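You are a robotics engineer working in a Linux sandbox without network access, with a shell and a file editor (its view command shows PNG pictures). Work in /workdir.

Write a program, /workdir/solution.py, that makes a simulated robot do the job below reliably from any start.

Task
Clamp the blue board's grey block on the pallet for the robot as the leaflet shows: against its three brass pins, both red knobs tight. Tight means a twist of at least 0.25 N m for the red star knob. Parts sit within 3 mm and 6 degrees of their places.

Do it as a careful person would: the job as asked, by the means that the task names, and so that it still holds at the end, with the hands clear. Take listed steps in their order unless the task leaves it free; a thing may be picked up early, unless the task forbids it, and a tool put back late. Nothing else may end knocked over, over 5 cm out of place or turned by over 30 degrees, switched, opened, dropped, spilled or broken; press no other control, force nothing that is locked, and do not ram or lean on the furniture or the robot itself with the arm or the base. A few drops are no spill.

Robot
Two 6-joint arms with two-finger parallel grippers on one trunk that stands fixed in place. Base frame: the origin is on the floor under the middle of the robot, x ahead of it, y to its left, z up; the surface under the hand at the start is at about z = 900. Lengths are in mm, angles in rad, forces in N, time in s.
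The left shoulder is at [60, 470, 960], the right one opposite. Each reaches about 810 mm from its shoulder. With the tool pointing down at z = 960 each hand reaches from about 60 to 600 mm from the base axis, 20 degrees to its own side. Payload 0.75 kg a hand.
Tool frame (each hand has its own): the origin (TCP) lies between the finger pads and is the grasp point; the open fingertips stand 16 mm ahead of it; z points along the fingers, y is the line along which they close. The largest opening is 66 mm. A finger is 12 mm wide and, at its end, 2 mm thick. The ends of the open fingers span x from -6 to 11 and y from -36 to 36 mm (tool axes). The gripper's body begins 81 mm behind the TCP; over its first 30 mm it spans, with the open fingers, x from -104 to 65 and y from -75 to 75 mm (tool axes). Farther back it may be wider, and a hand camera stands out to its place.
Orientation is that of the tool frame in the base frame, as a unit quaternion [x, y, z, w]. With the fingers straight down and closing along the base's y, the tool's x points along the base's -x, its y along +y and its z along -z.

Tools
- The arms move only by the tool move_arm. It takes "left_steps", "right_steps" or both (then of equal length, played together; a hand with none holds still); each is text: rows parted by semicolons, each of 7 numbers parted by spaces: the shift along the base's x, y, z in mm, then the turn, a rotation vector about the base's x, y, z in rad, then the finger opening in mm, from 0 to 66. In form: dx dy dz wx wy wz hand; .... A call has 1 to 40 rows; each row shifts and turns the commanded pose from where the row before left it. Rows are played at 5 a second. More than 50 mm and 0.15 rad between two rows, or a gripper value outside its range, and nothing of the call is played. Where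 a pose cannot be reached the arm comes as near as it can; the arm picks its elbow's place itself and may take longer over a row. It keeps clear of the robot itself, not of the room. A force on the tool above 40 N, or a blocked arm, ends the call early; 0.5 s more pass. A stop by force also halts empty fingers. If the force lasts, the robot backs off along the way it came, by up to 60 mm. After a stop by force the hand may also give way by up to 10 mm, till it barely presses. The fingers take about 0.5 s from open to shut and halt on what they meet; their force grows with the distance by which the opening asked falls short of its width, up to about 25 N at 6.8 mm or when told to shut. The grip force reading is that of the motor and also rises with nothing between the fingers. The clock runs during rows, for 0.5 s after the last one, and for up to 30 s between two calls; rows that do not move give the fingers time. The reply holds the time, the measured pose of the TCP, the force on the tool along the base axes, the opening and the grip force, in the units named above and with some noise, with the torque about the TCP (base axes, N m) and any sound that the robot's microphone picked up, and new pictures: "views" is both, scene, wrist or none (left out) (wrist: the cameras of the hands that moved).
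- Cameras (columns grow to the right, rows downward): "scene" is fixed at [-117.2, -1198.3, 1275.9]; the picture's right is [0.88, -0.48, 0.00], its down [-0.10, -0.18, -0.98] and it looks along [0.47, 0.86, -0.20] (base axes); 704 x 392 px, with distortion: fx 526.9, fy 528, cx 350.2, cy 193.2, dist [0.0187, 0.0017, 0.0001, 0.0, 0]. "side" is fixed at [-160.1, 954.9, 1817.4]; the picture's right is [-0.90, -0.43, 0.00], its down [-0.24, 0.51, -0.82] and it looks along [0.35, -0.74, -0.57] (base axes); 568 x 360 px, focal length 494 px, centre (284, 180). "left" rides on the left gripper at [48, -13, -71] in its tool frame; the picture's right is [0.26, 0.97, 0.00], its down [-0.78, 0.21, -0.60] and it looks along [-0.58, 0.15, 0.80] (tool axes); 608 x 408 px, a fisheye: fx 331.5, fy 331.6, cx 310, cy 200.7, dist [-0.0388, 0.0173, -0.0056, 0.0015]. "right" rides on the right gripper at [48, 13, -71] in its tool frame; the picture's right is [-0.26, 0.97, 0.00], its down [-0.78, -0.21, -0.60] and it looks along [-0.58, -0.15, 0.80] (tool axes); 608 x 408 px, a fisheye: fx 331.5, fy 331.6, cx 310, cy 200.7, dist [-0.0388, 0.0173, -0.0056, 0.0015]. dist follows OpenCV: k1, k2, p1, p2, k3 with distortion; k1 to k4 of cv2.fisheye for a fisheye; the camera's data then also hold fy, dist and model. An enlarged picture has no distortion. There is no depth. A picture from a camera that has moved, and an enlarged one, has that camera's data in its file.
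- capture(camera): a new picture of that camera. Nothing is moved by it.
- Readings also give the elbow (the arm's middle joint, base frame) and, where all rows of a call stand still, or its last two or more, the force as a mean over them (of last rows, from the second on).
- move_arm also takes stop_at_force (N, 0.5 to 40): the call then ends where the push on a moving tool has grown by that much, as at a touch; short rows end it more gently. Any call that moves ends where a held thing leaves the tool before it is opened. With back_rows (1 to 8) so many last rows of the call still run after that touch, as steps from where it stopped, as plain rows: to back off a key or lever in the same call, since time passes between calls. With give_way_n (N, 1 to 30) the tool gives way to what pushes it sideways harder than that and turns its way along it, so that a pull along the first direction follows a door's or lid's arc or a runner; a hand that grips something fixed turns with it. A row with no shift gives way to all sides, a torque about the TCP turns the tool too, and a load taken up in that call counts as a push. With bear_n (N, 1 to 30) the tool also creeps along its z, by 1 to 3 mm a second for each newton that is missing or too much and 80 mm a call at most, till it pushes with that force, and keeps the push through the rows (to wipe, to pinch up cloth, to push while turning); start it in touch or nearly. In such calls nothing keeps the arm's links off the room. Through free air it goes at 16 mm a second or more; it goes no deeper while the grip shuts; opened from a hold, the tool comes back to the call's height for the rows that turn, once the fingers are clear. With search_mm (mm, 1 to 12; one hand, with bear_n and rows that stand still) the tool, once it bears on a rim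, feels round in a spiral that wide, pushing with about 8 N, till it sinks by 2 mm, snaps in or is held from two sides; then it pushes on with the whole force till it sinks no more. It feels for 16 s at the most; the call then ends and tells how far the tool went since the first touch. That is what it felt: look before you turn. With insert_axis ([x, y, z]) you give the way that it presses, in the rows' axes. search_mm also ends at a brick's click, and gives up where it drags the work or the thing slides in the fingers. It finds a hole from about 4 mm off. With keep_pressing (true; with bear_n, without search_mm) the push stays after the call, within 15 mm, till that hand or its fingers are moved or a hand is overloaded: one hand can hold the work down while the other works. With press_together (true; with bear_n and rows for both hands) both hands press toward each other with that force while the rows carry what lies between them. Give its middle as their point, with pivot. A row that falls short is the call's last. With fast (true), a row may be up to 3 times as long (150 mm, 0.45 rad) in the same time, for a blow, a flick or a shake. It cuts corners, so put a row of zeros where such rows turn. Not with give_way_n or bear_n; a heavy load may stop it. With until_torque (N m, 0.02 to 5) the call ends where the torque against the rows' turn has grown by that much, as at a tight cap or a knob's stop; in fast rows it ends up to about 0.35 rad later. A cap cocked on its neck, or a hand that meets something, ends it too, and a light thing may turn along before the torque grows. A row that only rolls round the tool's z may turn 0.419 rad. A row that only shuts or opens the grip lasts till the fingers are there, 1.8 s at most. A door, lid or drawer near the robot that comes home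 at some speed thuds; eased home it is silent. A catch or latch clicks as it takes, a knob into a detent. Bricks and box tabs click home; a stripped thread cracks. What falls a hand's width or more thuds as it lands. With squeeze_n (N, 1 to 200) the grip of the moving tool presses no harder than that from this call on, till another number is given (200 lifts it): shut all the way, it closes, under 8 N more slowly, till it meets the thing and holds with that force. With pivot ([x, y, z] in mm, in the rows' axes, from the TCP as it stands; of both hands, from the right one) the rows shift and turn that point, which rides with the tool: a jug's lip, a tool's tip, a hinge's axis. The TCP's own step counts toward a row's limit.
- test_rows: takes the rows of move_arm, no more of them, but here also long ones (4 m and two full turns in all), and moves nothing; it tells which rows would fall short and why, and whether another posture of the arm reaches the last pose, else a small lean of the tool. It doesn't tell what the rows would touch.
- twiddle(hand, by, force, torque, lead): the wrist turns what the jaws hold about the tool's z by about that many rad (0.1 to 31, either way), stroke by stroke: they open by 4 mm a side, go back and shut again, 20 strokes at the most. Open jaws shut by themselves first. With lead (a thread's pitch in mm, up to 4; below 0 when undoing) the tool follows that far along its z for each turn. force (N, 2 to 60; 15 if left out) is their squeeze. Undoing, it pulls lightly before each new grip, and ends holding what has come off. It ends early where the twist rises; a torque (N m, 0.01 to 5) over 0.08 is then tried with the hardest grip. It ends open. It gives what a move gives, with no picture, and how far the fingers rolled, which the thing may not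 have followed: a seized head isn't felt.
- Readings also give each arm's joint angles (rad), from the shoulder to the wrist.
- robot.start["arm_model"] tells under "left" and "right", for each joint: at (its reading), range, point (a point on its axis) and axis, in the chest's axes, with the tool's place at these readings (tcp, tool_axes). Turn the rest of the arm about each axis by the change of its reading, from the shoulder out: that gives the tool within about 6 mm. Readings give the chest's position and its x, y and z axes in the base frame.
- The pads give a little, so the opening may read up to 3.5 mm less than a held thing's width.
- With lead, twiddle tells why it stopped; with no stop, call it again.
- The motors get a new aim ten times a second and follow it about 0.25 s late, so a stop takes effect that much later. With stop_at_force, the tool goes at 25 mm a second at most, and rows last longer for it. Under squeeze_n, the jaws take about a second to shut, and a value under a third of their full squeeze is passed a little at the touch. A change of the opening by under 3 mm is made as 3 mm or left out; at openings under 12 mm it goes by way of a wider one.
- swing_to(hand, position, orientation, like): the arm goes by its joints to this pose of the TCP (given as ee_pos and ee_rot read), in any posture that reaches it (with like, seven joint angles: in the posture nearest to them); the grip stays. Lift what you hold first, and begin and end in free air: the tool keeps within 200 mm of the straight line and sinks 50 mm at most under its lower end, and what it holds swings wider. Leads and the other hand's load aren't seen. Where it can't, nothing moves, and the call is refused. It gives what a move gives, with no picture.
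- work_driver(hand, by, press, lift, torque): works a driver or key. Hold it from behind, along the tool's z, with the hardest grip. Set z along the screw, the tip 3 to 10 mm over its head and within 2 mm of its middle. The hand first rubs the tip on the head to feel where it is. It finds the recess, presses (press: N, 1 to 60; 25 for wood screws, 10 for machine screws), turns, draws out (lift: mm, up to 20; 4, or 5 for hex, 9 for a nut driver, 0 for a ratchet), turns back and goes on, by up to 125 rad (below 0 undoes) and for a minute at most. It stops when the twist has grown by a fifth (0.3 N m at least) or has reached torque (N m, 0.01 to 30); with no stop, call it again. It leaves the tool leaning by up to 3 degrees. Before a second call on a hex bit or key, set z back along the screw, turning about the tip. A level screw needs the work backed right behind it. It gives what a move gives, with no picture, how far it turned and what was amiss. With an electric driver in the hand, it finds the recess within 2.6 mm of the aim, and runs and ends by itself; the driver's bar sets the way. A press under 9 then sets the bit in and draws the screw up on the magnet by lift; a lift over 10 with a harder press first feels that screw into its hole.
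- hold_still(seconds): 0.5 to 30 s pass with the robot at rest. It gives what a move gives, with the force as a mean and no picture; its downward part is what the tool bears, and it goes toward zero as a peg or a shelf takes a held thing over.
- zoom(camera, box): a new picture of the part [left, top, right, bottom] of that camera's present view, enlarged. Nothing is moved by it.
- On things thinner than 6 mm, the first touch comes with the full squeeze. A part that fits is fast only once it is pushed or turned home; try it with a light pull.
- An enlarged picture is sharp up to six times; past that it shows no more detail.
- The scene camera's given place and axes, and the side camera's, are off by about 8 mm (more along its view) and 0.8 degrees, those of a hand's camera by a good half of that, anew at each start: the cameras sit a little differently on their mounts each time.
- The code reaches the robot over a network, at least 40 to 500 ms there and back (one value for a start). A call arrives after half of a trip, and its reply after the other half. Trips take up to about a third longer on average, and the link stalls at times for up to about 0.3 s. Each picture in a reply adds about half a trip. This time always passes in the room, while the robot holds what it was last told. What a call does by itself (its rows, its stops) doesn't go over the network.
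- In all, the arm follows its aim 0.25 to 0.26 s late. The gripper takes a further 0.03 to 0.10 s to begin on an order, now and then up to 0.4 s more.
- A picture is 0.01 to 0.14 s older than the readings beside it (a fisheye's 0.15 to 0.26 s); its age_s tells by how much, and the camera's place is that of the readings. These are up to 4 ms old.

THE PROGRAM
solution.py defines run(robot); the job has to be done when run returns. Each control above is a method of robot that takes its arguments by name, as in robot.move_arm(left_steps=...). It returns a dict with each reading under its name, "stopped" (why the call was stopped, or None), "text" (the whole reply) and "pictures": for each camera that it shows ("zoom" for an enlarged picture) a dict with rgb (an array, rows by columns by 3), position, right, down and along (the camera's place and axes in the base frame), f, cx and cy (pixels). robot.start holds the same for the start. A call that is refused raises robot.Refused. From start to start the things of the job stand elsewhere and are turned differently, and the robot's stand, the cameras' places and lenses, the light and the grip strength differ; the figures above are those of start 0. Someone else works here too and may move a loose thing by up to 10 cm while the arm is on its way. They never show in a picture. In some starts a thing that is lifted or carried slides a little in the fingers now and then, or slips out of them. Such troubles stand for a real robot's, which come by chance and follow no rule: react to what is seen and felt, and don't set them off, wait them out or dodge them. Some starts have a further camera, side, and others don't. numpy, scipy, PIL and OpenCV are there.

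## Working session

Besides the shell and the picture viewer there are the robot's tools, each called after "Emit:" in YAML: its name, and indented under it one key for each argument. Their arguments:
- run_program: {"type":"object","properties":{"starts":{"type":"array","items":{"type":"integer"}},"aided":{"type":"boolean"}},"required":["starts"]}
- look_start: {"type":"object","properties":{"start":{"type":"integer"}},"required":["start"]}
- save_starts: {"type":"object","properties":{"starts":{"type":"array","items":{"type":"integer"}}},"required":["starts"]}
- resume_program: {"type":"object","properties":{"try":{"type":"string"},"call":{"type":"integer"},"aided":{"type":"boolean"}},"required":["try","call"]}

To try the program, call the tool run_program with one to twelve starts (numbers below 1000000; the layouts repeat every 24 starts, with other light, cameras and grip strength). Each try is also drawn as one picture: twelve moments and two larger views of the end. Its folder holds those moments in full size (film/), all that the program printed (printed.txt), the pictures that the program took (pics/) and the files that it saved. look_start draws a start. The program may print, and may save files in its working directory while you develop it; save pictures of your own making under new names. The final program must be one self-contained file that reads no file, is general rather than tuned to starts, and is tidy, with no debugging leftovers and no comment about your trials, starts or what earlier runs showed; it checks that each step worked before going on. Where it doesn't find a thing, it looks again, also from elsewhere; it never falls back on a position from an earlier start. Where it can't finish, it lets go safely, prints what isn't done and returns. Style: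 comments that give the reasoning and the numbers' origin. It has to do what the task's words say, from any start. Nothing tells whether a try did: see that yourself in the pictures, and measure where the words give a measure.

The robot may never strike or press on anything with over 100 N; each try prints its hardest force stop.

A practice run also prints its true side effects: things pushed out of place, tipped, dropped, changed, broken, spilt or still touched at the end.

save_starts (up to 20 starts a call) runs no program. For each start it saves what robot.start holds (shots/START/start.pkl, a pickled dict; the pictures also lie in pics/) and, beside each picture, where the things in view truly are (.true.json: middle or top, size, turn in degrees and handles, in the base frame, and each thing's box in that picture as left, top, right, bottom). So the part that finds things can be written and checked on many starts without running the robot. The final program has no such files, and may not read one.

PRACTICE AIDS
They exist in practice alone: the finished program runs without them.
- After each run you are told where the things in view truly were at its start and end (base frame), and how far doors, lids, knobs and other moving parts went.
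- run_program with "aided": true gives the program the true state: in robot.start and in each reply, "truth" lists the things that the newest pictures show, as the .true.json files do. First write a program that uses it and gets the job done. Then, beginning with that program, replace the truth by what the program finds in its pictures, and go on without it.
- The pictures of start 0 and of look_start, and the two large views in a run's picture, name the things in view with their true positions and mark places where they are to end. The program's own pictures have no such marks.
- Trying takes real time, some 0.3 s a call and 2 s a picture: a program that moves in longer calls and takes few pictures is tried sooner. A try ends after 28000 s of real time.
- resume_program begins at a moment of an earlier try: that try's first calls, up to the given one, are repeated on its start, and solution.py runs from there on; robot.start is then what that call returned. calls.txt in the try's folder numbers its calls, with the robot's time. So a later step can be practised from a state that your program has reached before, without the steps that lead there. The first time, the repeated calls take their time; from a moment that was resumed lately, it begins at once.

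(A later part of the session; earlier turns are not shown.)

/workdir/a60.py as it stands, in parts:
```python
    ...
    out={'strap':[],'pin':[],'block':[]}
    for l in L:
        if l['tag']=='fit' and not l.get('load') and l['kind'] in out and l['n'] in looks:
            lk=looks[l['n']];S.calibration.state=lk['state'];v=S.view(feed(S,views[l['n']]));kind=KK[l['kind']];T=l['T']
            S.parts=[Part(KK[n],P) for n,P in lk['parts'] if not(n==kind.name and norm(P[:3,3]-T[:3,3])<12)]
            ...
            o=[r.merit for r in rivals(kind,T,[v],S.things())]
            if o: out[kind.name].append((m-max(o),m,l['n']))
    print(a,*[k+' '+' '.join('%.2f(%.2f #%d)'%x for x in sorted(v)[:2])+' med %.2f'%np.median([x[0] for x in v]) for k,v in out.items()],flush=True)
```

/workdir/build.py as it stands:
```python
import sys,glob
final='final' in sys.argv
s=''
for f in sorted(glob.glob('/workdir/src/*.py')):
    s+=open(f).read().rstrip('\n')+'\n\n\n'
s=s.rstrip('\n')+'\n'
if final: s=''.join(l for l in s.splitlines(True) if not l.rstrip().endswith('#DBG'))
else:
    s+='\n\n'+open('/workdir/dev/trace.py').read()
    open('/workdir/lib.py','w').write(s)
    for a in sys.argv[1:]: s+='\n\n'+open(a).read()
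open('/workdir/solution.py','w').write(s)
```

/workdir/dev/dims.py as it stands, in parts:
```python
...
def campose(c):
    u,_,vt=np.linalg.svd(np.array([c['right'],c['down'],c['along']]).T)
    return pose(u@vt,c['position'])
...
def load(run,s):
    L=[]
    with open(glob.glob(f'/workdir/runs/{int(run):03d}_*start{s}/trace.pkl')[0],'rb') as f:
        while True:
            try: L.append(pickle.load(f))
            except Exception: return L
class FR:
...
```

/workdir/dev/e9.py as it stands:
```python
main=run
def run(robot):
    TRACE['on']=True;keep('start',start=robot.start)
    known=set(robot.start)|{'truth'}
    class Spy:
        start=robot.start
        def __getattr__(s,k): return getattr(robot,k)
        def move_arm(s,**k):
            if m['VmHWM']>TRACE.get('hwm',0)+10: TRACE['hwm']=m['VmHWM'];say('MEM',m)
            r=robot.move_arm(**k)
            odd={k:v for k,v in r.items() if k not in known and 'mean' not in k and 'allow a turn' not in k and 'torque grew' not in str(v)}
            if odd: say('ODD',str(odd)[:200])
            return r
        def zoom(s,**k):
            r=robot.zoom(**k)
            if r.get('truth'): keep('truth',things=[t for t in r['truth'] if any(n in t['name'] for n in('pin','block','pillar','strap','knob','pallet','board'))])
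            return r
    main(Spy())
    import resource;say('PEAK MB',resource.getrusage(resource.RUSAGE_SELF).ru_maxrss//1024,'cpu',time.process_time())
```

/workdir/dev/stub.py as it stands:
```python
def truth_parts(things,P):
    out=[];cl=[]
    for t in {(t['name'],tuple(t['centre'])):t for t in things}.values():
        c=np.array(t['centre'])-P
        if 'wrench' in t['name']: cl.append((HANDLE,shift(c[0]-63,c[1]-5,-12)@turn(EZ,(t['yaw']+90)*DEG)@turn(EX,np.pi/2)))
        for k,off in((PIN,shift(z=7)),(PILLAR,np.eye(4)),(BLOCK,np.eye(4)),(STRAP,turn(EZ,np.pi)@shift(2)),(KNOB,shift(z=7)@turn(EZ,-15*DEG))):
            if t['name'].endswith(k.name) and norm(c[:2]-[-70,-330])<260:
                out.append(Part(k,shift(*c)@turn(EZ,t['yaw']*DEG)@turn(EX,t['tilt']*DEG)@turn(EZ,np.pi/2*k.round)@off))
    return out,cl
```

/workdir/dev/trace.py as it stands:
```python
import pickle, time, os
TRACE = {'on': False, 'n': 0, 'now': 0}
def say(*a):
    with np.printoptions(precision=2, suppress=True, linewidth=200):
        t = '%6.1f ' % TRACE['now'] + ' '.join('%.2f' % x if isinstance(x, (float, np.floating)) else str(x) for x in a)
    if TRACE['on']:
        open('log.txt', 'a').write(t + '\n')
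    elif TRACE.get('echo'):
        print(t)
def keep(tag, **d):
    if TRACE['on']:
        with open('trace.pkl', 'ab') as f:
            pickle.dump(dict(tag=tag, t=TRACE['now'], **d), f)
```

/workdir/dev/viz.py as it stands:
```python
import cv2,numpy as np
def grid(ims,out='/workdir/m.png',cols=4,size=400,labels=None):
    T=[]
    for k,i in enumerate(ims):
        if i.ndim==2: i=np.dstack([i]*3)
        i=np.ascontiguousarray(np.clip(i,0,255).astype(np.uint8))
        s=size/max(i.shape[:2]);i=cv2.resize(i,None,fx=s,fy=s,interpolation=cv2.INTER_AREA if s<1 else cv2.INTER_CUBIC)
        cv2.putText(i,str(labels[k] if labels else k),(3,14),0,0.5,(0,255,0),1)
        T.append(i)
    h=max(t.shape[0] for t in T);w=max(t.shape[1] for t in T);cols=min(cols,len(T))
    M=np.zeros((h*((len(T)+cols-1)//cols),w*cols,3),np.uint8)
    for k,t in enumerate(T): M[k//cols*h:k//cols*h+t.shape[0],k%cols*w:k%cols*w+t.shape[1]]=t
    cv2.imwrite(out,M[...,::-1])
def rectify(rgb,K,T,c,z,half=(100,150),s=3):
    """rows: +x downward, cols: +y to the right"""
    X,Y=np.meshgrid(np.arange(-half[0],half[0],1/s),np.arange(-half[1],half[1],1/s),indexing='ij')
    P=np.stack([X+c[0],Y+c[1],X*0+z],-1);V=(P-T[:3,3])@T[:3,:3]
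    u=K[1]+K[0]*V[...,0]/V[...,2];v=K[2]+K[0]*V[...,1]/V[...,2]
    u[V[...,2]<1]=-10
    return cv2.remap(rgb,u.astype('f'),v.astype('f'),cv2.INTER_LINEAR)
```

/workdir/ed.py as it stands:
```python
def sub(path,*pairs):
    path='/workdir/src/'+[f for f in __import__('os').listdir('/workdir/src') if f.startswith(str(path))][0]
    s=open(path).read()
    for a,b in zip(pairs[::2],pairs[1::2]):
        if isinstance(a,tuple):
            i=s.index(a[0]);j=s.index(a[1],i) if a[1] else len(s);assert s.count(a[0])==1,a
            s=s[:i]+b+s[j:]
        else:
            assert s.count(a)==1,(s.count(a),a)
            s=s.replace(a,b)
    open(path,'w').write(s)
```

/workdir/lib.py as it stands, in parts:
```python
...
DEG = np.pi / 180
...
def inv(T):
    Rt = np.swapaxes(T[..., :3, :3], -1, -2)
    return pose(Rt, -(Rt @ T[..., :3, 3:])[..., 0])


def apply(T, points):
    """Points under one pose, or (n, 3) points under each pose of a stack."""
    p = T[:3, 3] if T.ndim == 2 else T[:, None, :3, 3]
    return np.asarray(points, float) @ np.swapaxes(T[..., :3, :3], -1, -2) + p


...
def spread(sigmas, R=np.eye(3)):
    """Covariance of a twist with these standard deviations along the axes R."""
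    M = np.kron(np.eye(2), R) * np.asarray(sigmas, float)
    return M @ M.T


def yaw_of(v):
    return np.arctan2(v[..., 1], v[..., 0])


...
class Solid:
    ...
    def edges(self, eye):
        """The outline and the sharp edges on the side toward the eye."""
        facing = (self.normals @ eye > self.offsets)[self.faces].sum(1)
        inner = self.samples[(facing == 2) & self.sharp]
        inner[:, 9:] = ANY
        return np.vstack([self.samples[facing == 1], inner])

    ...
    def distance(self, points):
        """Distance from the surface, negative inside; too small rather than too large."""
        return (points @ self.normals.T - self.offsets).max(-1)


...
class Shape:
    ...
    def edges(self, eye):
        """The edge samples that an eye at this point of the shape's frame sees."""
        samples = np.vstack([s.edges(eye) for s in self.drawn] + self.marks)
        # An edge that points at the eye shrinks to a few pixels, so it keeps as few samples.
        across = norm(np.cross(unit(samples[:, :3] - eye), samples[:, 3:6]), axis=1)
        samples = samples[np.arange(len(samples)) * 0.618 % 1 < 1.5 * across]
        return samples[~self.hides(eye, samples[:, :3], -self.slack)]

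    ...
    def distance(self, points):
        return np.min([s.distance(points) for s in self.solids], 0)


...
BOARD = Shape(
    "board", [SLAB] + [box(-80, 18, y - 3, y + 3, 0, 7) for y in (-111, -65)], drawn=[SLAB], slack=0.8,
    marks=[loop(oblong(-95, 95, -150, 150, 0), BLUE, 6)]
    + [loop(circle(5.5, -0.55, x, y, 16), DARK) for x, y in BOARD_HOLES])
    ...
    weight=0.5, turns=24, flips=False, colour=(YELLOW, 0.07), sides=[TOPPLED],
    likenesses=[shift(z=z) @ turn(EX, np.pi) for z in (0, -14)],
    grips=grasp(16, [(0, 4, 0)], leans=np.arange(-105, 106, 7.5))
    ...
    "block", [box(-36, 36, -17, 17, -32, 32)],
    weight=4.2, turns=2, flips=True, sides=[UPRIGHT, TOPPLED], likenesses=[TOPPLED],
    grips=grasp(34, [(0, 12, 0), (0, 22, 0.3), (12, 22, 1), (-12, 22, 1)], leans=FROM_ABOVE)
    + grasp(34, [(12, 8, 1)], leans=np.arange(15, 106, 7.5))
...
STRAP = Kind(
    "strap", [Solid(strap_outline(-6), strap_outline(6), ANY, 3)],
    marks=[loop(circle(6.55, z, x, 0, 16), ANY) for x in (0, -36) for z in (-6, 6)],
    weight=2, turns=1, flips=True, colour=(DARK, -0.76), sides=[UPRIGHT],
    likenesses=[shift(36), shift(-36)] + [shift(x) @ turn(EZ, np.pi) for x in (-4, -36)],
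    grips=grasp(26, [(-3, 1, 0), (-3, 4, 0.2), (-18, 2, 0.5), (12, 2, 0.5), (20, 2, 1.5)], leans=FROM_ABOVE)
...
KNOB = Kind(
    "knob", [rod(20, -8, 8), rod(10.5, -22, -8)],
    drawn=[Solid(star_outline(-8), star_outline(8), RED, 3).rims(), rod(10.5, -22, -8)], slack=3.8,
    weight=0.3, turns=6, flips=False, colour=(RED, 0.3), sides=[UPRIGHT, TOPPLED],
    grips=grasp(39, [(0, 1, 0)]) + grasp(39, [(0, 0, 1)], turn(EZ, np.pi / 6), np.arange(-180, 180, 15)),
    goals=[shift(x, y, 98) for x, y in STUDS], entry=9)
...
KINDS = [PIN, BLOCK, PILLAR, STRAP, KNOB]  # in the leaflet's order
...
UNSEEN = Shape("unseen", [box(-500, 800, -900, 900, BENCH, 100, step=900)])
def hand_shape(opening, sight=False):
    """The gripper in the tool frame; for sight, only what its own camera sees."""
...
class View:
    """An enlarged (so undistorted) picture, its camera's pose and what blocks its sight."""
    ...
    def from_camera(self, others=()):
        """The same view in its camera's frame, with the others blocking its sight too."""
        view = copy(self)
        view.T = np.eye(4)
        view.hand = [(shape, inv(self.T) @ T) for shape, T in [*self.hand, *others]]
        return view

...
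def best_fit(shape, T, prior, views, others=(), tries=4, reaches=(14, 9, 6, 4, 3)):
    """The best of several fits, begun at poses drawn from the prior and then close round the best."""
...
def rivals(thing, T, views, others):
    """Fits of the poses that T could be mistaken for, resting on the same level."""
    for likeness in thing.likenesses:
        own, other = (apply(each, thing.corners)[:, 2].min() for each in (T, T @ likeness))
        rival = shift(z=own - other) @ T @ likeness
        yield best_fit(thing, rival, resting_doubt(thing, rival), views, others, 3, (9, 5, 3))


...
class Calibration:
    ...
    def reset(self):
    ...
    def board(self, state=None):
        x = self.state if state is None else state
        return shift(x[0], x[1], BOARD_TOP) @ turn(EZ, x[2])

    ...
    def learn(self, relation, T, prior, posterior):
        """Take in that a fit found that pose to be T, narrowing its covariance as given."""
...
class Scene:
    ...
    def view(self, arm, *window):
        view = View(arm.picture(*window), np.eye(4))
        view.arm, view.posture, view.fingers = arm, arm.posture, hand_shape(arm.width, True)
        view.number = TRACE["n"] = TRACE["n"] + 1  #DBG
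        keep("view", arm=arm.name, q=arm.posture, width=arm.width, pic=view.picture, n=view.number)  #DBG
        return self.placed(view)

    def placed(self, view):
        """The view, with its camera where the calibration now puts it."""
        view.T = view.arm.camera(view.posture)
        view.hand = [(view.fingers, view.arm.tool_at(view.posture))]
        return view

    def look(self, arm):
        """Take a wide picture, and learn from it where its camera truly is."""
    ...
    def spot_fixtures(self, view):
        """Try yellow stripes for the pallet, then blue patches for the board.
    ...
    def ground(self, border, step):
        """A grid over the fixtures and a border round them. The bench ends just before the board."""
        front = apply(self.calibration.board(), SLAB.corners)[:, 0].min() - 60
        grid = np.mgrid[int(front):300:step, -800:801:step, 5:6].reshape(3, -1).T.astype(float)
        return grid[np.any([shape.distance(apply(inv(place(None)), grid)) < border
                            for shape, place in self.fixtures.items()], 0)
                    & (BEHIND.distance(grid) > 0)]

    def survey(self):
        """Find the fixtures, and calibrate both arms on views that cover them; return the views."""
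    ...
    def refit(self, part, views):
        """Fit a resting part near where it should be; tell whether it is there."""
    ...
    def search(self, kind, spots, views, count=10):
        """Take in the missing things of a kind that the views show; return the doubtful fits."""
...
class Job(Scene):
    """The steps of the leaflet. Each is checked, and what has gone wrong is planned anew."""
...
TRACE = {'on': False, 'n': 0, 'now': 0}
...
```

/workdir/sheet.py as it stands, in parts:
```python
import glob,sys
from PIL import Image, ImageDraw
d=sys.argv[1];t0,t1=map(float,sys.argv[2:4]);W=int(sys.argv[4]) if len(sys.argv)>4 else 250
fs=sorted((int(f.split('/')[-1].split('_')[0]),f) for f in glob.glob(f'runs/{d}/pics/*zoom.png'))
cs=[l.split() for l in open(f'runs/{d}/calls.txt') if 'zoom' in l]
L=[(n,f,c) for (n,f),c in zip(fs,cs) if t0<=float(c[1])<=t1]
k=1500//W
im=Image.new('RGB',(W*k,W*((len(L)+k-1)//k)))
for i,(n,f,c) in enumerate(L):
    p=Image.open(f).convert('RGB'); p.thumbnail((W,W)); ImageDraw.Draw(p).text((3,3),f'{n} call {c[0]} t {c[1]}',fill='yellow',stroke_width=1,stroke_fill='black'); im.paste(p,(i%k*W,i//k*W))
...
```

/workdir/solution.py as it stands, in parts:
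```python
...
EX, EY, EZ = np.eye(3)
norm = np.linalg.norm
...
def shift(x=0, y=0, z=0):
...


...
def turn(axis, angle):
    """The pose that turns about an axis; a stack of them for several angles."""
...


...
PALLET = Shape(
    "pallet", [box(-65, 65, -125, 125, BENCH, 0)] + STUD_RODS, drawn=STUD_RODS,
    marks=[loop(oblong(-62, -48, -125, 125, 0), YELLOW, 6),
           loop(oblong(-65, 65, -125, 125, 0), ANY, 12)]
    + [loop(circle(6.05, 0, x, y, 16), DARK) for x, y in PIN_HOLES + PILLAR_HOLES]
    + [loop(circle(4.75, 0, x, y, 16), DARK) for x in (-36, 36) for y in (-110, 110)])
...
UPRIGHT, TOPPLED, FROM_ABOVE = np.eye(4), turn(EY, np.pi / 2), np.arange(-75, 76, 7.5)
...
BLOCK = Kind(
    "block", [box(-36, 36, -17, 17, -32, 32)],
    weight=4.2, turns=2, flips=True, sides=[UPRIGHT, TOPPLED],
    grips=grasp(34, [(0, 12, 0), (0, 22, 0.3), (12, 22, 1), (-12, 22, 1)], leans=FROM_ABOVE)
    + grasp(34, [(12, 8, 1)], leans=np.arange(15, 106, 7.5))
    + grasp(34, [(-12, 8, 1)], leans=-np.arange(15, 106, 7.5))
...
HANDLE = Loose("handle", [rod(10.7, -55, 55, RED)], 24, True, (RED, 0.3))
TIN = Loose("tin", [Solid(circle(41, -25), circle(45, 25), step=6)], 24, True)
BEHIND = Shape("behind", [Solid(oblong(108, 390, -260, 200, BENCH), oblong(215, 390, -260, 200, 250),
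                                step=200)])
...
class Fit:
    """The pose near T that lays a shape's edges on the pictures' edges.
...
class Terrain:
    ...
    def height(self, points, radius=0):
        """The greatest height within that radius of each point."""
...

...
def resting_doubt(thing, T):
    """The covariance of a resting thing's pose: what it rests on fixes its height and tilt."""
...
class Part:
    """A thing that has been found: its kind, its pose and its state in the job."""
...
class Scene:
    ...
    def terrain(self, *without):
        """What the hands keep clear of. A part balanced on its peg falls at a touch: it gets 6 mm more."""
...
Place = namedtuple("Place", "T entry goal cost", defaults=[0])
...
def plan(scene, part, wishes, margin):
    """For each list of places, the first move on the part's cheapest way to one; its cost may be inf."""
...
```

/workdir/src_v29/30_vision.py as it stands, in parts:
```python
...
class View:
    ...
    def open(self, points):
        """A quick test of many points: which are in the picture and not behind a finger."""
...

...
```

```bash
cd /workdir; cat > a61.py <<'E'
import sys;sys.path.insert(0,'dev')
from dims import *
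import lib
from PIL import Image
d='033_start98'
S=Job(FR(pickle.load(open('shots/98/start.pkl','rb'))))
fs=dict(sorted((int(f.split('/')[-1].split('_')[0]),f) for f in glob.glob(f'runs/{d}/pics/*zoom.png')))
def arm_for(n):
    c=json.load(open(fs[n].replace('.png','.json')));c['rgb']=np.array(Image.open(fs[n]).convert('RGB'))
    sc=[]
    for a in S.arms:
        v=View(c,np.eye(4));sc.append(best_fit(hand_shape(66,True),inv(a.mount),spread([5,5,5,.01,.01,.01]),[v],(),12,(24,14,9,5,3)).merit)
    a=S.arms[int(np.argmax(sc))];a.read=campose(c)@inv(a.mount);a.width=66;a.picture=lambda *w:c
    print(n,a.name,np.round(sc,2),end='; ');return a
seq=iter([n for n in fs if n>=225])
S.look_at=lambda *a,**k:S.look(arm_for(next(seq)))
S.out=[S.arms[1]]
V=S.survey();S.survey=lambda:V;S.seek=lambda *a:None
TRACE['echo']=True
keep_l=STRAP.likenesses
for lk in (),keep_l:
    STRAP.likenesses=lk;S.parts=[]
    spots=S.ground(150,4);off=BOARD.distance(apply(inv(S.calibration.board()),spots))
    for kind in KNOB,STRAP: S.search(kind,spots[off<20],V)
    print([(p.T[:3,3].round(),round(yaw_of(p.T[:,0])/DEG)) for p in S.parts if p.kind is STRAP])
    if not lk: old=S.parts
new=S.parts
for parts in old,new:
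    S.parts=parts;p=min((p for p in parts if p.kind is STRAP),key=lambda p:p.T[0,3]);S.parts=[p]
    for n in 547,549: v=S.look(arm_for(n))
    print(S.refit(p,[v]))
E
OMP_NUM_THREADS=1 python3 a61.py | cut -c1-400
```

```text
225 right [0.09 0.73]; 227 right [0.07 0.66]; 230 right [0.09 0.7 ]; 232 right [0.08 0.69]; 234 right [0.08 0.63]; 236 right [0.1 0.6]; 240 left [0.75 0.06]; 242 left [0.74 0.18]; 244 left [0.74 0.08]; 246 left [0.65 0.1 ]; 249 left [0.44 0.08];    0.0 search knob 4930 10 0.72@[  -8. -360.   18.] 0.72@[  -8. -360.   18.] 0.66@[  -8. -440.   18.] 0.27@[  -8. -361.   19.]
   0.0 search strap 4930 10 0.78@[ -73. -413.    9.] 0.53@[ -73. -449.    9.] 0.48@[ -73. -437.    9.] 0.48@[ -73. -413.    9.]
   0.0 search strap 4930 10 0.42@[-133. -449.    8.] 0.39@[-132. -437.    9.] 0.24@[ -14. -495.   21.] 0.23@[ -18. -492.   19.]
[(array([ -73., -413.,    9.]), 90), (array([-133., -449.,    8.]), -90)]
   0.0 search knob 4930 10 0.72@[  -8. -360.   18.] 0.72@[  -8. -360.   18.] 0.66@[  -8. -440.   18.] 0.27@[  -8. -361.   19.]
   0.0 search strap 4930 10 0.78@[ -73. -413.    9.] 0.53@[ -73. -449.    9.] 0.48@[ -73. -437.    9.] 0.48@[ -73. -413.    9.]
   0.0 search strap 4930 10 0.42@[-133. -449.    8.] 0.39@[-132. -437.    9.] 0.24@[ -14. -495.   21.] 0.23@[ -18. -492.   19.]
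[(array([ -73., -413.,    9.]), 90), (array([-133., -413.,    9.]), 90)]
547 right [0.06 0.59]; 549 right [0.06 0.64];    0.0    refit [13] strap 129 0.52 [ 0.18 13.04 -0.71 -0.18  0.18 -0.27]
True
547 right [0.06 0.59]; 549 right [0.06 0.64];    0.0    refit [15] strap 120 0.75 [ 0.25 -0.66 -0.54 -0.05  0.37 -0.26]
True
```

```bash
cd /workdir; python3 - <<'E'
from ed import sub
sub(25,'for z in (0, -14)]','for z in (0, -7, -14)]',
''' likenesses=[TOPPLED],
''','''
    likenesses=[shift(x, 0, z) @ TOPPLED for x in (-4, 4) for z in (-4, 4)],
''',
'[shift(36), shift(-36)] + [shift(x) @ turn(EZ, np.pi) for x in (-4, -36)]','[shift(x) @ turn(EZ, yaw) for x in range(-42, 43, 6) for yaw in (0, np.pi) if x or yaw]')
sub(37,'yield best_fit(thing, rival, resting_doubt(thing, rival), views, others, 3, (9, 5, 3))','yield Fit(thing, rival, resting_doubt(thing, rival), views, others)')
s=open('a60.py').read()
s=s.replace("            if o: out","""            if kind is STRAP and len([p for p in S.parts if p.kind is KNOB and p.T[2,3]>80])==0:
                for x in -36,-22,-4:
                    p=Part(kind,T@shift(x)@turn(EZ,np.pi));det.append(not S.refit(p,[v]))
            if o: out""").replace("    for l in L:\n        if l['tag']=='fit'","    det=[]\n    for l in L:\n        if l['tag']=='fit'").replace(",flush=True)",",'caught',sum(det),len(det),flush=True)")
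open('a60.py','w').write(s)
E
python3 build.py dev/e9.py; cp final_v33.py solution.py; export OMP_NUM_THREADS=1 OPENBLAS_NUM_THREADS=1; python3 a61.py | tail -8| cut -c1-200; (timeout 480 python3 a60.py 31:80 31:77 31:69 31:72 31:58 31:85 29:66 27:63 > /tmp/o1 &  timeout 480 python3 a60.py 29:90 28:61 28:64 28:65 28:67 28:68 27:81 27:82 > /tmp/o2; wait); cat /tmp/o1 /tmp/o2
```

```text
   0.0 search strap 4930 10 0.78@[ -73. -413.    9.] 0.53@[ -73. -449.    9.] 0.48@[ -73. -437.    9.] 0.48@[ -73. -413.    9.]
   0.0 search strap 4930 10 0.39@[-133. -449.    9.] 0.39@[-132. -437.    9.] 0.23@[ -18. -492.   19.] 0.21@[-107. -382.   20.]
[(array([ -73., -413.,    9.]), 90), (array([-133., -413.,    9.]), 90)]
547 right [0.06 0.59]; 549 right [0.06 0.64];    0.0    refit [13] strap 129 0.52 [ 0.18 13.04 -0.71 -0.18  0.18 -0.27]
   0.0    RIVAL
False
547 right [0.06 0.59]; 549 right [0.06 0.64];    0.0    refit [15] strap 91 0.70 [ 0.32 -0.63 -0.57  0.17 -0.36 -0.23]
True
31:80 strap -0.02(0.59 #139) -0.01(0.73 #73) med 0.00 pin 0.22(0.42 #27) 0.22(0.50 #34) med 0.46 block 0.28(0.67 #139) 0.33(0.68 #36) med 0.33 caught 27 27
31:77 strap 0.01(0.61 #153) 0.02(0.58 #153) med 0.08 pin 0.03(0.34 #27) 0.15(0.50 #153) med 0.26 block 0.24(0.69 #40) 0.29(0.62 #153) med 0.35 caught 18 18
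31:69 strap -0.01(0.77 #74) -0.00(0.60 #128) med 0.05 pin 0.08(0.43 #128) 0.17(0.48 #128) med 0.31 block 0.27(0.66 #128) 0.32(0.64 #36) med 0.32 caught 24 24
31:72 strap -0.01(0.67 #135) -0.01(0.67 #82) med 0.04 pin 0.25(0.53 #135) 0.33(0.61 #28) med 0.35 block 0.15(0.50 #135) 0.34(0.69 #39) med 0.35 caught 18 18
31:58 strap -0.01(0.55 #145) -0.01(0.65 #84) med 0.07 pin 0.19(0.54 #50) 0.20(0.47 #145) med 0.31 block 0.20(0.64 #145) 0.33(0.65 #52) med 0.33 caught 24 24
31:85 strap -0.01(0.63 #155) 0.01(0.76 #99) med 0.09 pin 0.09(0.38 #155) 0.17(0.44 #155) med 0.32 block 0.02(0.56 #155) 0.26(0.64 #45) med 0.26 caught 30 30
29:66 strap -0.02(0.62 #156) 0.00(0.68 #92) med 0.03 pin 0.17(0.45 #14) 0.26(0.47 #156) med 0.45 block 0.17(0.57 #55) 0.26(0.40 #60) med 0.26 caught 18 18
27:63 strap -0.01(0.75 #65) -0.00(0.63 #143) med 0.03 pin 0.27(0.54 #37) 0.29(0.60 #28) med 0.36 block 0.25(0.56 #143) 0.28(0.74 #43) med 0.29 caught 18 18
29:90 strap -0.02(0.49 #175) -0.02(0.65 #82) med 0.01 pin 0.15(0.36 #14) 0.19(0.42 #175) med 0.23 block 0.20(0.62 #34) 0.20(0.57 #39) med 0.26 caught 18 18
28:61 strap 0.00(0.83 #68) 0.02(0.67 #121) med 0.15 pin 0.12(0.34 #26) 0.14(0.35 #23) med 0.31 block 0.01(0.57 #121) 0.27(0.64 #36) med 0.27 caught 27 27
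28:64 strap -0.01(0.75 #118) 0.01(0.71 #118) med 0.09 pin 0.39(0.56 #14) 0.42(0.63 #18) med 0.48 block 0.24(0.77 #39) 0.27(0.66 #40) med 0.27 caught 18 18
28:65 strap -0.05(0.70 #66) -0.04(0.78 #80) med 0.06 pin 0.09(0.38 #12) 0.18(0.49 #23) med 0.36 block -0.01(0.39 #121) 0.16(0.60 #46) med 0.16 caught 24 24
28:67 strap 0.00(0.71 #141) 0.01(0.71 #141) med 0.10 pin 0.06(0.41 #141) 0.16(0.44 #16) med 0.30 block 0.26(0.64 #141) 0.27(0.73 #46) med 0.27 caught 18 18
28:68 strap -0.09(0.62 #81) 0.04(0.71 #141) med 0.05 pin 0.20(0.45 #24) 0.27(0.48 #25) med 0.33 block 0.24(0.63 #45) 0.25(0.67 #49) med 0.26 caught 18 18
27:81 strap -0.03(0.59 #181) -0.03(0.62 #181) med 0.07 pin 0.27(0.47 #41) 0.33(0.51 #33) med 0.34 block 0.19(0.44 #58) 0.22(0.43 #53) med 0.25 caught 17 18
27:82 strap -0.01(0.78 #73) -0.01(0.79 #79) med 0.01 pin 0.14(0.46 #27) 0.19(0.49 #31) med 0.28 block 0.19(0.53 #46) 0.27(0.39 #51) med 0.27 caught 24 24
```

```bash
cd /workdir; python3 - <<'E'
from ed import sub
sub(37,('def rivals(','def resting_doubt('),'''def rivals(thing, T, views, others):
    """Fits of the poses on the same level that T could be mistaken for, unless they come back to T."""
    corners = apply(T, thing.corners)
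    for likeness in thing.likenesses:
        rival = shift(z=corners[:, 2].min() - apply(T @ likeness, thing.corners)[:, 2].min()) @ T @ likeness
        fit = Fit(thing, rival, resting_doubt(thing, rival), views, others)
        if norm(apply(fit.T, thing.corners) - corners, axis=1).max() > 4:
            yield fit


''')
E
python3 build.py dev/e9.py; cp final_v33.py solution.py; export OMP_NUM_THREADS=1 OPENBLAS_NUM_THREADS=1; python3 a61.py | tail -6| cut -c1-200; (timeout 480 python3 a60.py 31:80 31:77 31:69 31:72 31:58 31:85 29:66 27:63 > /tmp/o1 &  timeout 480 python3 a60.py 29:90 28:61 28:64 28:65 28:67 28:68 27:81 27:82 > /tmp/o2; wait); cat /tmp/o1 /tmp/o2 | sed 's/pin.*caught/caught/'
```

```text
[(array([ -73., -413.,    9.]), 90), (array([-133., -413.,    9.]), 90)]
547 right [0.06 0.59]; 549 right [0.06 0.64];    0.0    refit [13] strap 129 0.52 [ 0.18 13.04 -0.71 -0.18  0.18 -0.27]
   0.0    RIVAL
False
547 right [0.06 0.59]; 549 right [0.06 0.64];    0.0    refit [15] strap 120 0.75 [ 0.26 -0.79 -0.56 -0.05  0.35 -0.27]
True
31:80 strap 0.09(0.66 #75) 0.15(0.64 #61) med 0.21 caught 27 27
31:77 strap 0.10(0.63 #76) 0.13(0.75 #78) med 0.14 caught 18 18
31:69 strap 0.15(0.62 #128) 0.17(0.69 #52) med 0.19 caught 24 24
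31:72 strap 0.06(0.72 #78) 0.07(0.66 #70) med 0.19 caught 18 18
31:58 strap 0.06(0.65 #84) 0.10(0.55 #145) med 0.18 caught 24 24
31:85 strap 0.08(0.77 #70) 0.09(0.68 #81) med 0.14 caught 30 30
29:66 strap 0.06(0.72 #83) 0.08(0.69 #88) med 0.17 caught 18 18
27:63 strap 0.02(0.64 #74) 0.04(0.54 #75) med 0.13 caught 18 18
29:90 strap 0.10(0.70 #68) 0.11(0.77 #73) med 0.12 caught 18 18
28:61 strap 0.11(0.83 #68) 0.13(0.75 #51) med 0.15 caught 27 27
28:64 strap 0.07(0.69 #71) 0.11(0.79 #66) med 0.17 caught 18 18
28:65 strap 0.12(0.75 #71) 0.12(0.70 #66) med 0.13 caught 24 24
28:67 strap 0.07(0.74 #80) 0.10(0.66 #84) med 0.16 caught 18 18
28:68 strap 0.04(0.71 #141) 0.04(0.62 #81) med 0.10 caught 18 18
27:81 strap -0.03(0.62 #181) 0.09(0.76 #85) med 0.16 caught 17 18
27:82 strap 0.13(0.72 #74) 0.13(0.78 #68) med 0.21 caught 24 24
```

```bash
cd /workdir; python3 sheet.py 033_start98 2320 2530 166
```

```text
27 289 289
```

View /workdir/m.png

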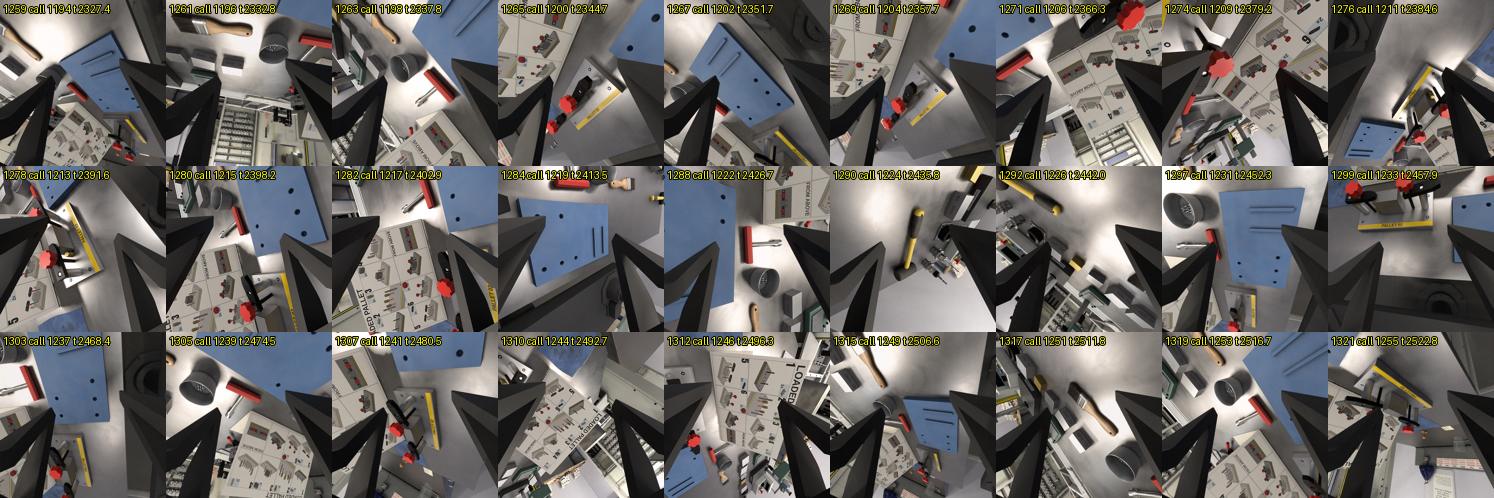

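```bash
cd /workdir; cat > a62.py <<'E'
exec(open('a61.py').read().split("seq=")[0])
TRACE['echo']=True
for n in 1265,1269,1276,1278,1299,1303,1307,1321:
    S.calibration.reset();S.fixtures={};S.parts=[Part(k,T) for k in KINDS for T in k.goals]
    S.spot_fixtures(S.view(arm_for(n)));print([f.name for f in S.fixtures])
E
OMP_NUM_THREADS=1 python3 a62.py | cut -c1-120
```

```text
1265 right [0.13 0.72];    0.0    reg 1 pallet True 192 0.93 [  4.15 -13.9    6.73   0.69   0.75   0.12]
   0.0    reg 1 pallet True 328 0.13 [-82.88 -50.78 -33.5    7.43   2.02 -41.35]
[]
1269 right [0.11 0.74];    0.0    reg 2 pallet True 192 0.94 [  2.39 -15.71   6.54   0.64   0.77  -0.06]
   0.0    reg 2 pallet True 246 0.35 [-162.73  -80.63    8.54   -1.46  -13.08   -2.22]
[]
1276 left [0.63 0.21];    0.0    reg 3 pallet True 231 0.67 [ 4.29 42.08 -8.57 -2.61  0.03 -1.18]
[]
1278 left [0.66 0.07];    0.0    reg 4 pallet True 240 0.94 [10.64  5.31  5.05 -0.64  2.47 -0.13]
[]
1299 right [0.1  0.74];    0.0    reg 5 pallet True 230 0.93 [  1.07 -13.74   9.27   1.37   0.97   0.42]
   0.0    reg 5 pallet True 210 0.30 [-319.51 -105.18  -47.35   -0.86  -26.38    1.44]
[]
1303 right [0.1  0.56];    0.0    reg 6 pallet True 0 0.00 [ 129.21  229.54 -158.97   15.75   28.05   26.65]
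   0.0    reg 6 pallet True 223 0.92 [ -0.73 -14.14   5.24   0.63   0.08   0.5 ]
[]
1307 right [0.22 0.75];    0.0    reg 7 pallet True 225 0.94 [  0.04 -14.48   3.07   1.04   0.23   0.77]
   0.0    reg 7 pallet True 168 0.42 [-131.23   36.59   -1.59    0.3    -7.12    0.27]
   0.0    reg 7 pallet True 283 0.28 [-250.63  224.98   12.54    2.36   -5.2   -30.73]
[]
1321 right [0.11 0.61];    0.0    reg 8 pallet True 255 0.92 [ 3.18 -8.47  0.82  0.84  0.53  0.91]
['pallet']
```

```bash
cd /workdir; python3 - <<'E'
from ed import sub
sub(50,'''others, least=50):
        """Fit a fixture, and correct the calibration by the fit."""''','''others, least=0):
        """Fit a fixture, and correct the calibration by the fit.

        least: how many of its edge samples have to be in the picture, if only behind parts.
        """''',
'''        if good:
            self.calibration.learn(relation, fit.T, prior, fit.cov)
            self.placed(view)
''','''        if good:
            self.calibration.learn(relation, fit.T, prior, fit.cov)
            self.placed(view)
''',
'good = fit.seen >= least and fit.support > 0.4 + vague * 20 / fit.seen',
'''good = (fit.seen >= 50 and fit.support > 0.4 + vague * 20 / fit.seen
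                and len(view.from_camera().edges(shape, fit.T)) >= least)''',
'''        self.fixtures, self.clutter = {}, [(UNSEEN, shift(1040, 0, 200))]
''','''        # Uncalibrated, the hands keep 30 mm higher still, and 200 far out, where tall things may stand.
        self.fixtures, self.clutter = {}, [(UNSEEN, shift(z=30)), (UNSEEN, shift(1040, 0, 200))]
''')
E
python3 build.py dev/e9.py; OMP_NUM_THREADS=1 python3 a62.py | grep "^\["
```

```text
['pallet']
['pallet']
['pallet']
['pallet']
['pallet']
['pallet', 'board']
['pallet']
['pallet']
```

```bash
cd /workdir; cp final_v33.py solution.py; cat > a63.py <<'E'
import sys;sys.path.insert(0,'dev')
from dims import *
KK={k.name:k for k in KINDS+[HANDLE,TIN]}
FLAT=turn(EX,np.pi/2)
for a in sys.argv[1:]:
    run,s=map(int,a.split(':'))
    L=load(run,s);S=Job(FR(L[0]['start']));st=[l for l in L if l['tag']=='state' and sum(p[3] is not None for p in l['parts'])==3][0];del L
    S.fixtures={PALLET:lambda _:np.eye(4),BOARD:S.calibration.board};S.clutter=[(BEHIND,np.eye(4))];S.calibration.state=st['state']
    S.parts=[Part(KK[p[0]],p[1]) for p in st['parts']];b=[p for p in S.parts if p.kind is BLOCK][0];p0=b.T[:3,3].copy()
    R=np.random.default_rng(s);ter=S.terrain(b);res=[]
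    while len(res)<10:
        xy=p0[:2]*R.uniform(0.3,1)+R.normal(size=2)*25;T=shift(*xy,17)@turn(EZ,R.uniform(0,6.3))@FLAT
        h=ter.height(apply(T,BLOCK.points));hc=ter.height(T[:3,3])
        if h.max()>hc+1 or hc>1: continue
        b.T=shift(z=hc)@T;r=[]
        for sides in [UPRIGHT,TOPPLED],[UPRIGHT,TOPPLED,FLAT]:
            BLOCK.sides=sides
            for m in 1,0:
                c=plan(S,b,[[Place(BLOCK.goals[0],0,0)]],m)[0].cost
                if np.isfinite(c): break
            r.append('%.0f%s'%(c,'' if m else '*'))
        res.append('/'.join(r)+'(%d)'%hc)
    print(a,*res,flush=True)
E
export OMP_NUM_THREADS=1 OPENBLAS_NUM_THREADS=1; (timeout 540 python3 a63.py 31:80 31:77 31:69 31:72 > /tmp/o1 &  timeout 540 python3 a63.py 29:74 31:58 27:81 29:71 > /tmp/o2; wait); cat /tmp/o1 /tmp/o2
```

```text
31:80 16/16(-4) 16/16(-4) 16/16(-4) 17/17(0) 16/16(-4) 17/17(-4) 16/16(-4) 16/16(-4) 16/16(-4) 16/16(-4)
31:77 16/16(-4) 17/17(0) 18/18(-4) 16/16(-4) 17/17(-4) 17/17(-4) 20/20(-4) 16/16(-4) 16/16(-4) 16/16(0)
29:74 19/19(-4) inf*/inf*(-4) inf*/inf*(0) 29/29(-4) 38/38(-4) 18/18(-4) inf*/51*(-4) 16/16(0) inf*/inf*(0) 20/20(-4)
31:58 18/18(-4) 16/16(-4) 16/16(-4) inf*/inf*(0) 17/17(-4) 16/16(-4) 16/16(-4) 16/16(-4) 16/16(-4) 16/16(-4)
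27:81 83/83(0) 99*/91(-4) 82/82(-4) 83/83(-4) 82/82(-4) 84/84(-4) 95/95(0) 83/83(-4) 82/82(-4) 84/84(-4)
```

```bash
cd /workdir; pkill -f a63.py; python3 build.py final; python3 -c "import solution"; grep -n "DBG\|say(\|keep(\|TRACE\|open(\|pickle" solution.py; awk 'length>112' solution.py | head; cp solution.py final_v34.py; rm -rf src_v34; cp -r src src_v34; diff final_v33.py solution.py
```

```text
286a287
>     likenesses: other poses in which most of its edges, but not all, lie as they did.
289c290
<     def __init__(self, name, solids, turns, flips, colour=(ANY, 0), **more):
---
>     def __init__(self, name, solids, turns, flips, colour=(ANY, 0), likenesses=(), **more):
290a292
>         self.likenesses = likenesses
325a328
>     likenesses=[shift(z=z) @ turn(EX, np.pi) for z in (0, -7, -14)],
332a336
>     likenesses=[shift(x, 0, z) @ TOPPLED for x in (-4, 4) for z in (-4, 4)],
348a353
>     likenesses=[shift(x) @ turn(EZ, yaw) for x in range(-42, 43, 6) for yaw in (0, np.pi) if x or yaw],
750a756,765
> def rivals(thing, T, views, others):
>     """Fits of the poses on the same level that T could be mistaken for, unless they come back to T."""
>     corners = apply(T, thing.corners)
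>     for likeness in thing.likenesses:
>         rival = shift(z=corners[:, 2].min() - apply(T @ likeness, thing.corners)[:, 2].min()) @ T @ likeness
>         fit = Fit(thing, rival, resting_doubt(thing, rival), views, others)
>         if norm(apply(fit.T, thing.corners) - corners, axis=1).max() > 4:
>             yield fit
> 
> 
1295,1296c1310,1314
<     def register(self, view, shape, place, others, least=50):
<         """Fit a fixture, and correct the calibration by the fit."""
---
>     def register(self, view, shape, place, others, least=0):
>         """Fit a fixture, and correct the calibration by the fit.
> 
>         least: how many of its edge samples have to be in the picture, if only behind parts.
>         """
1310c1328,1329
<         good = fit.seen >= least and fit.support > 0.4 + vague * 20 / fit.seen
---
>         good = (fit.seen >= 50 and fit.support > 0.4 + vague * 20 / fit.seen
>                 and len(view.from_camera().edges(shape, fit.T)) >= least)
1365c1384,1385
<         self.fixtures, self.clutter = {}, [(UNSEEN, shift(1040, 0, 200))]
---
>         # Uncalibrated, the hands keep 30 mm higher still, and 200 far out, where tall things may stand.
>         self.fixtures, self.clutter = {}, [(UNSEEN, shift(z=30)), (UNSEEN, shift(1040, 0, 200))]
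1411c1431,1435
<         if fit.merit > 0.33:
---
>         there = fit.merit > 0.33
>         if there and part.goal is None:  # A strap turned end for end still shows four fifths of its edges.
>             there = all(rival.merit < fit.merit + 0.03
>                         for rival in rivals(kind, fit.T, views, self.things(part)))
>         if there:
1413c1437
<         return fit.merit > 0.33
---
>         return there
1469c1493,1494
<                     self.parts.append(Part(kind, fit.T))
---
>                     others = filter(vacant, filter(sure, rivals(kind, fit.T, views, self.things())))
>                     self.parts.append(Part(kind, max([fit, *others], key=lambda each: each.merit).T))
```

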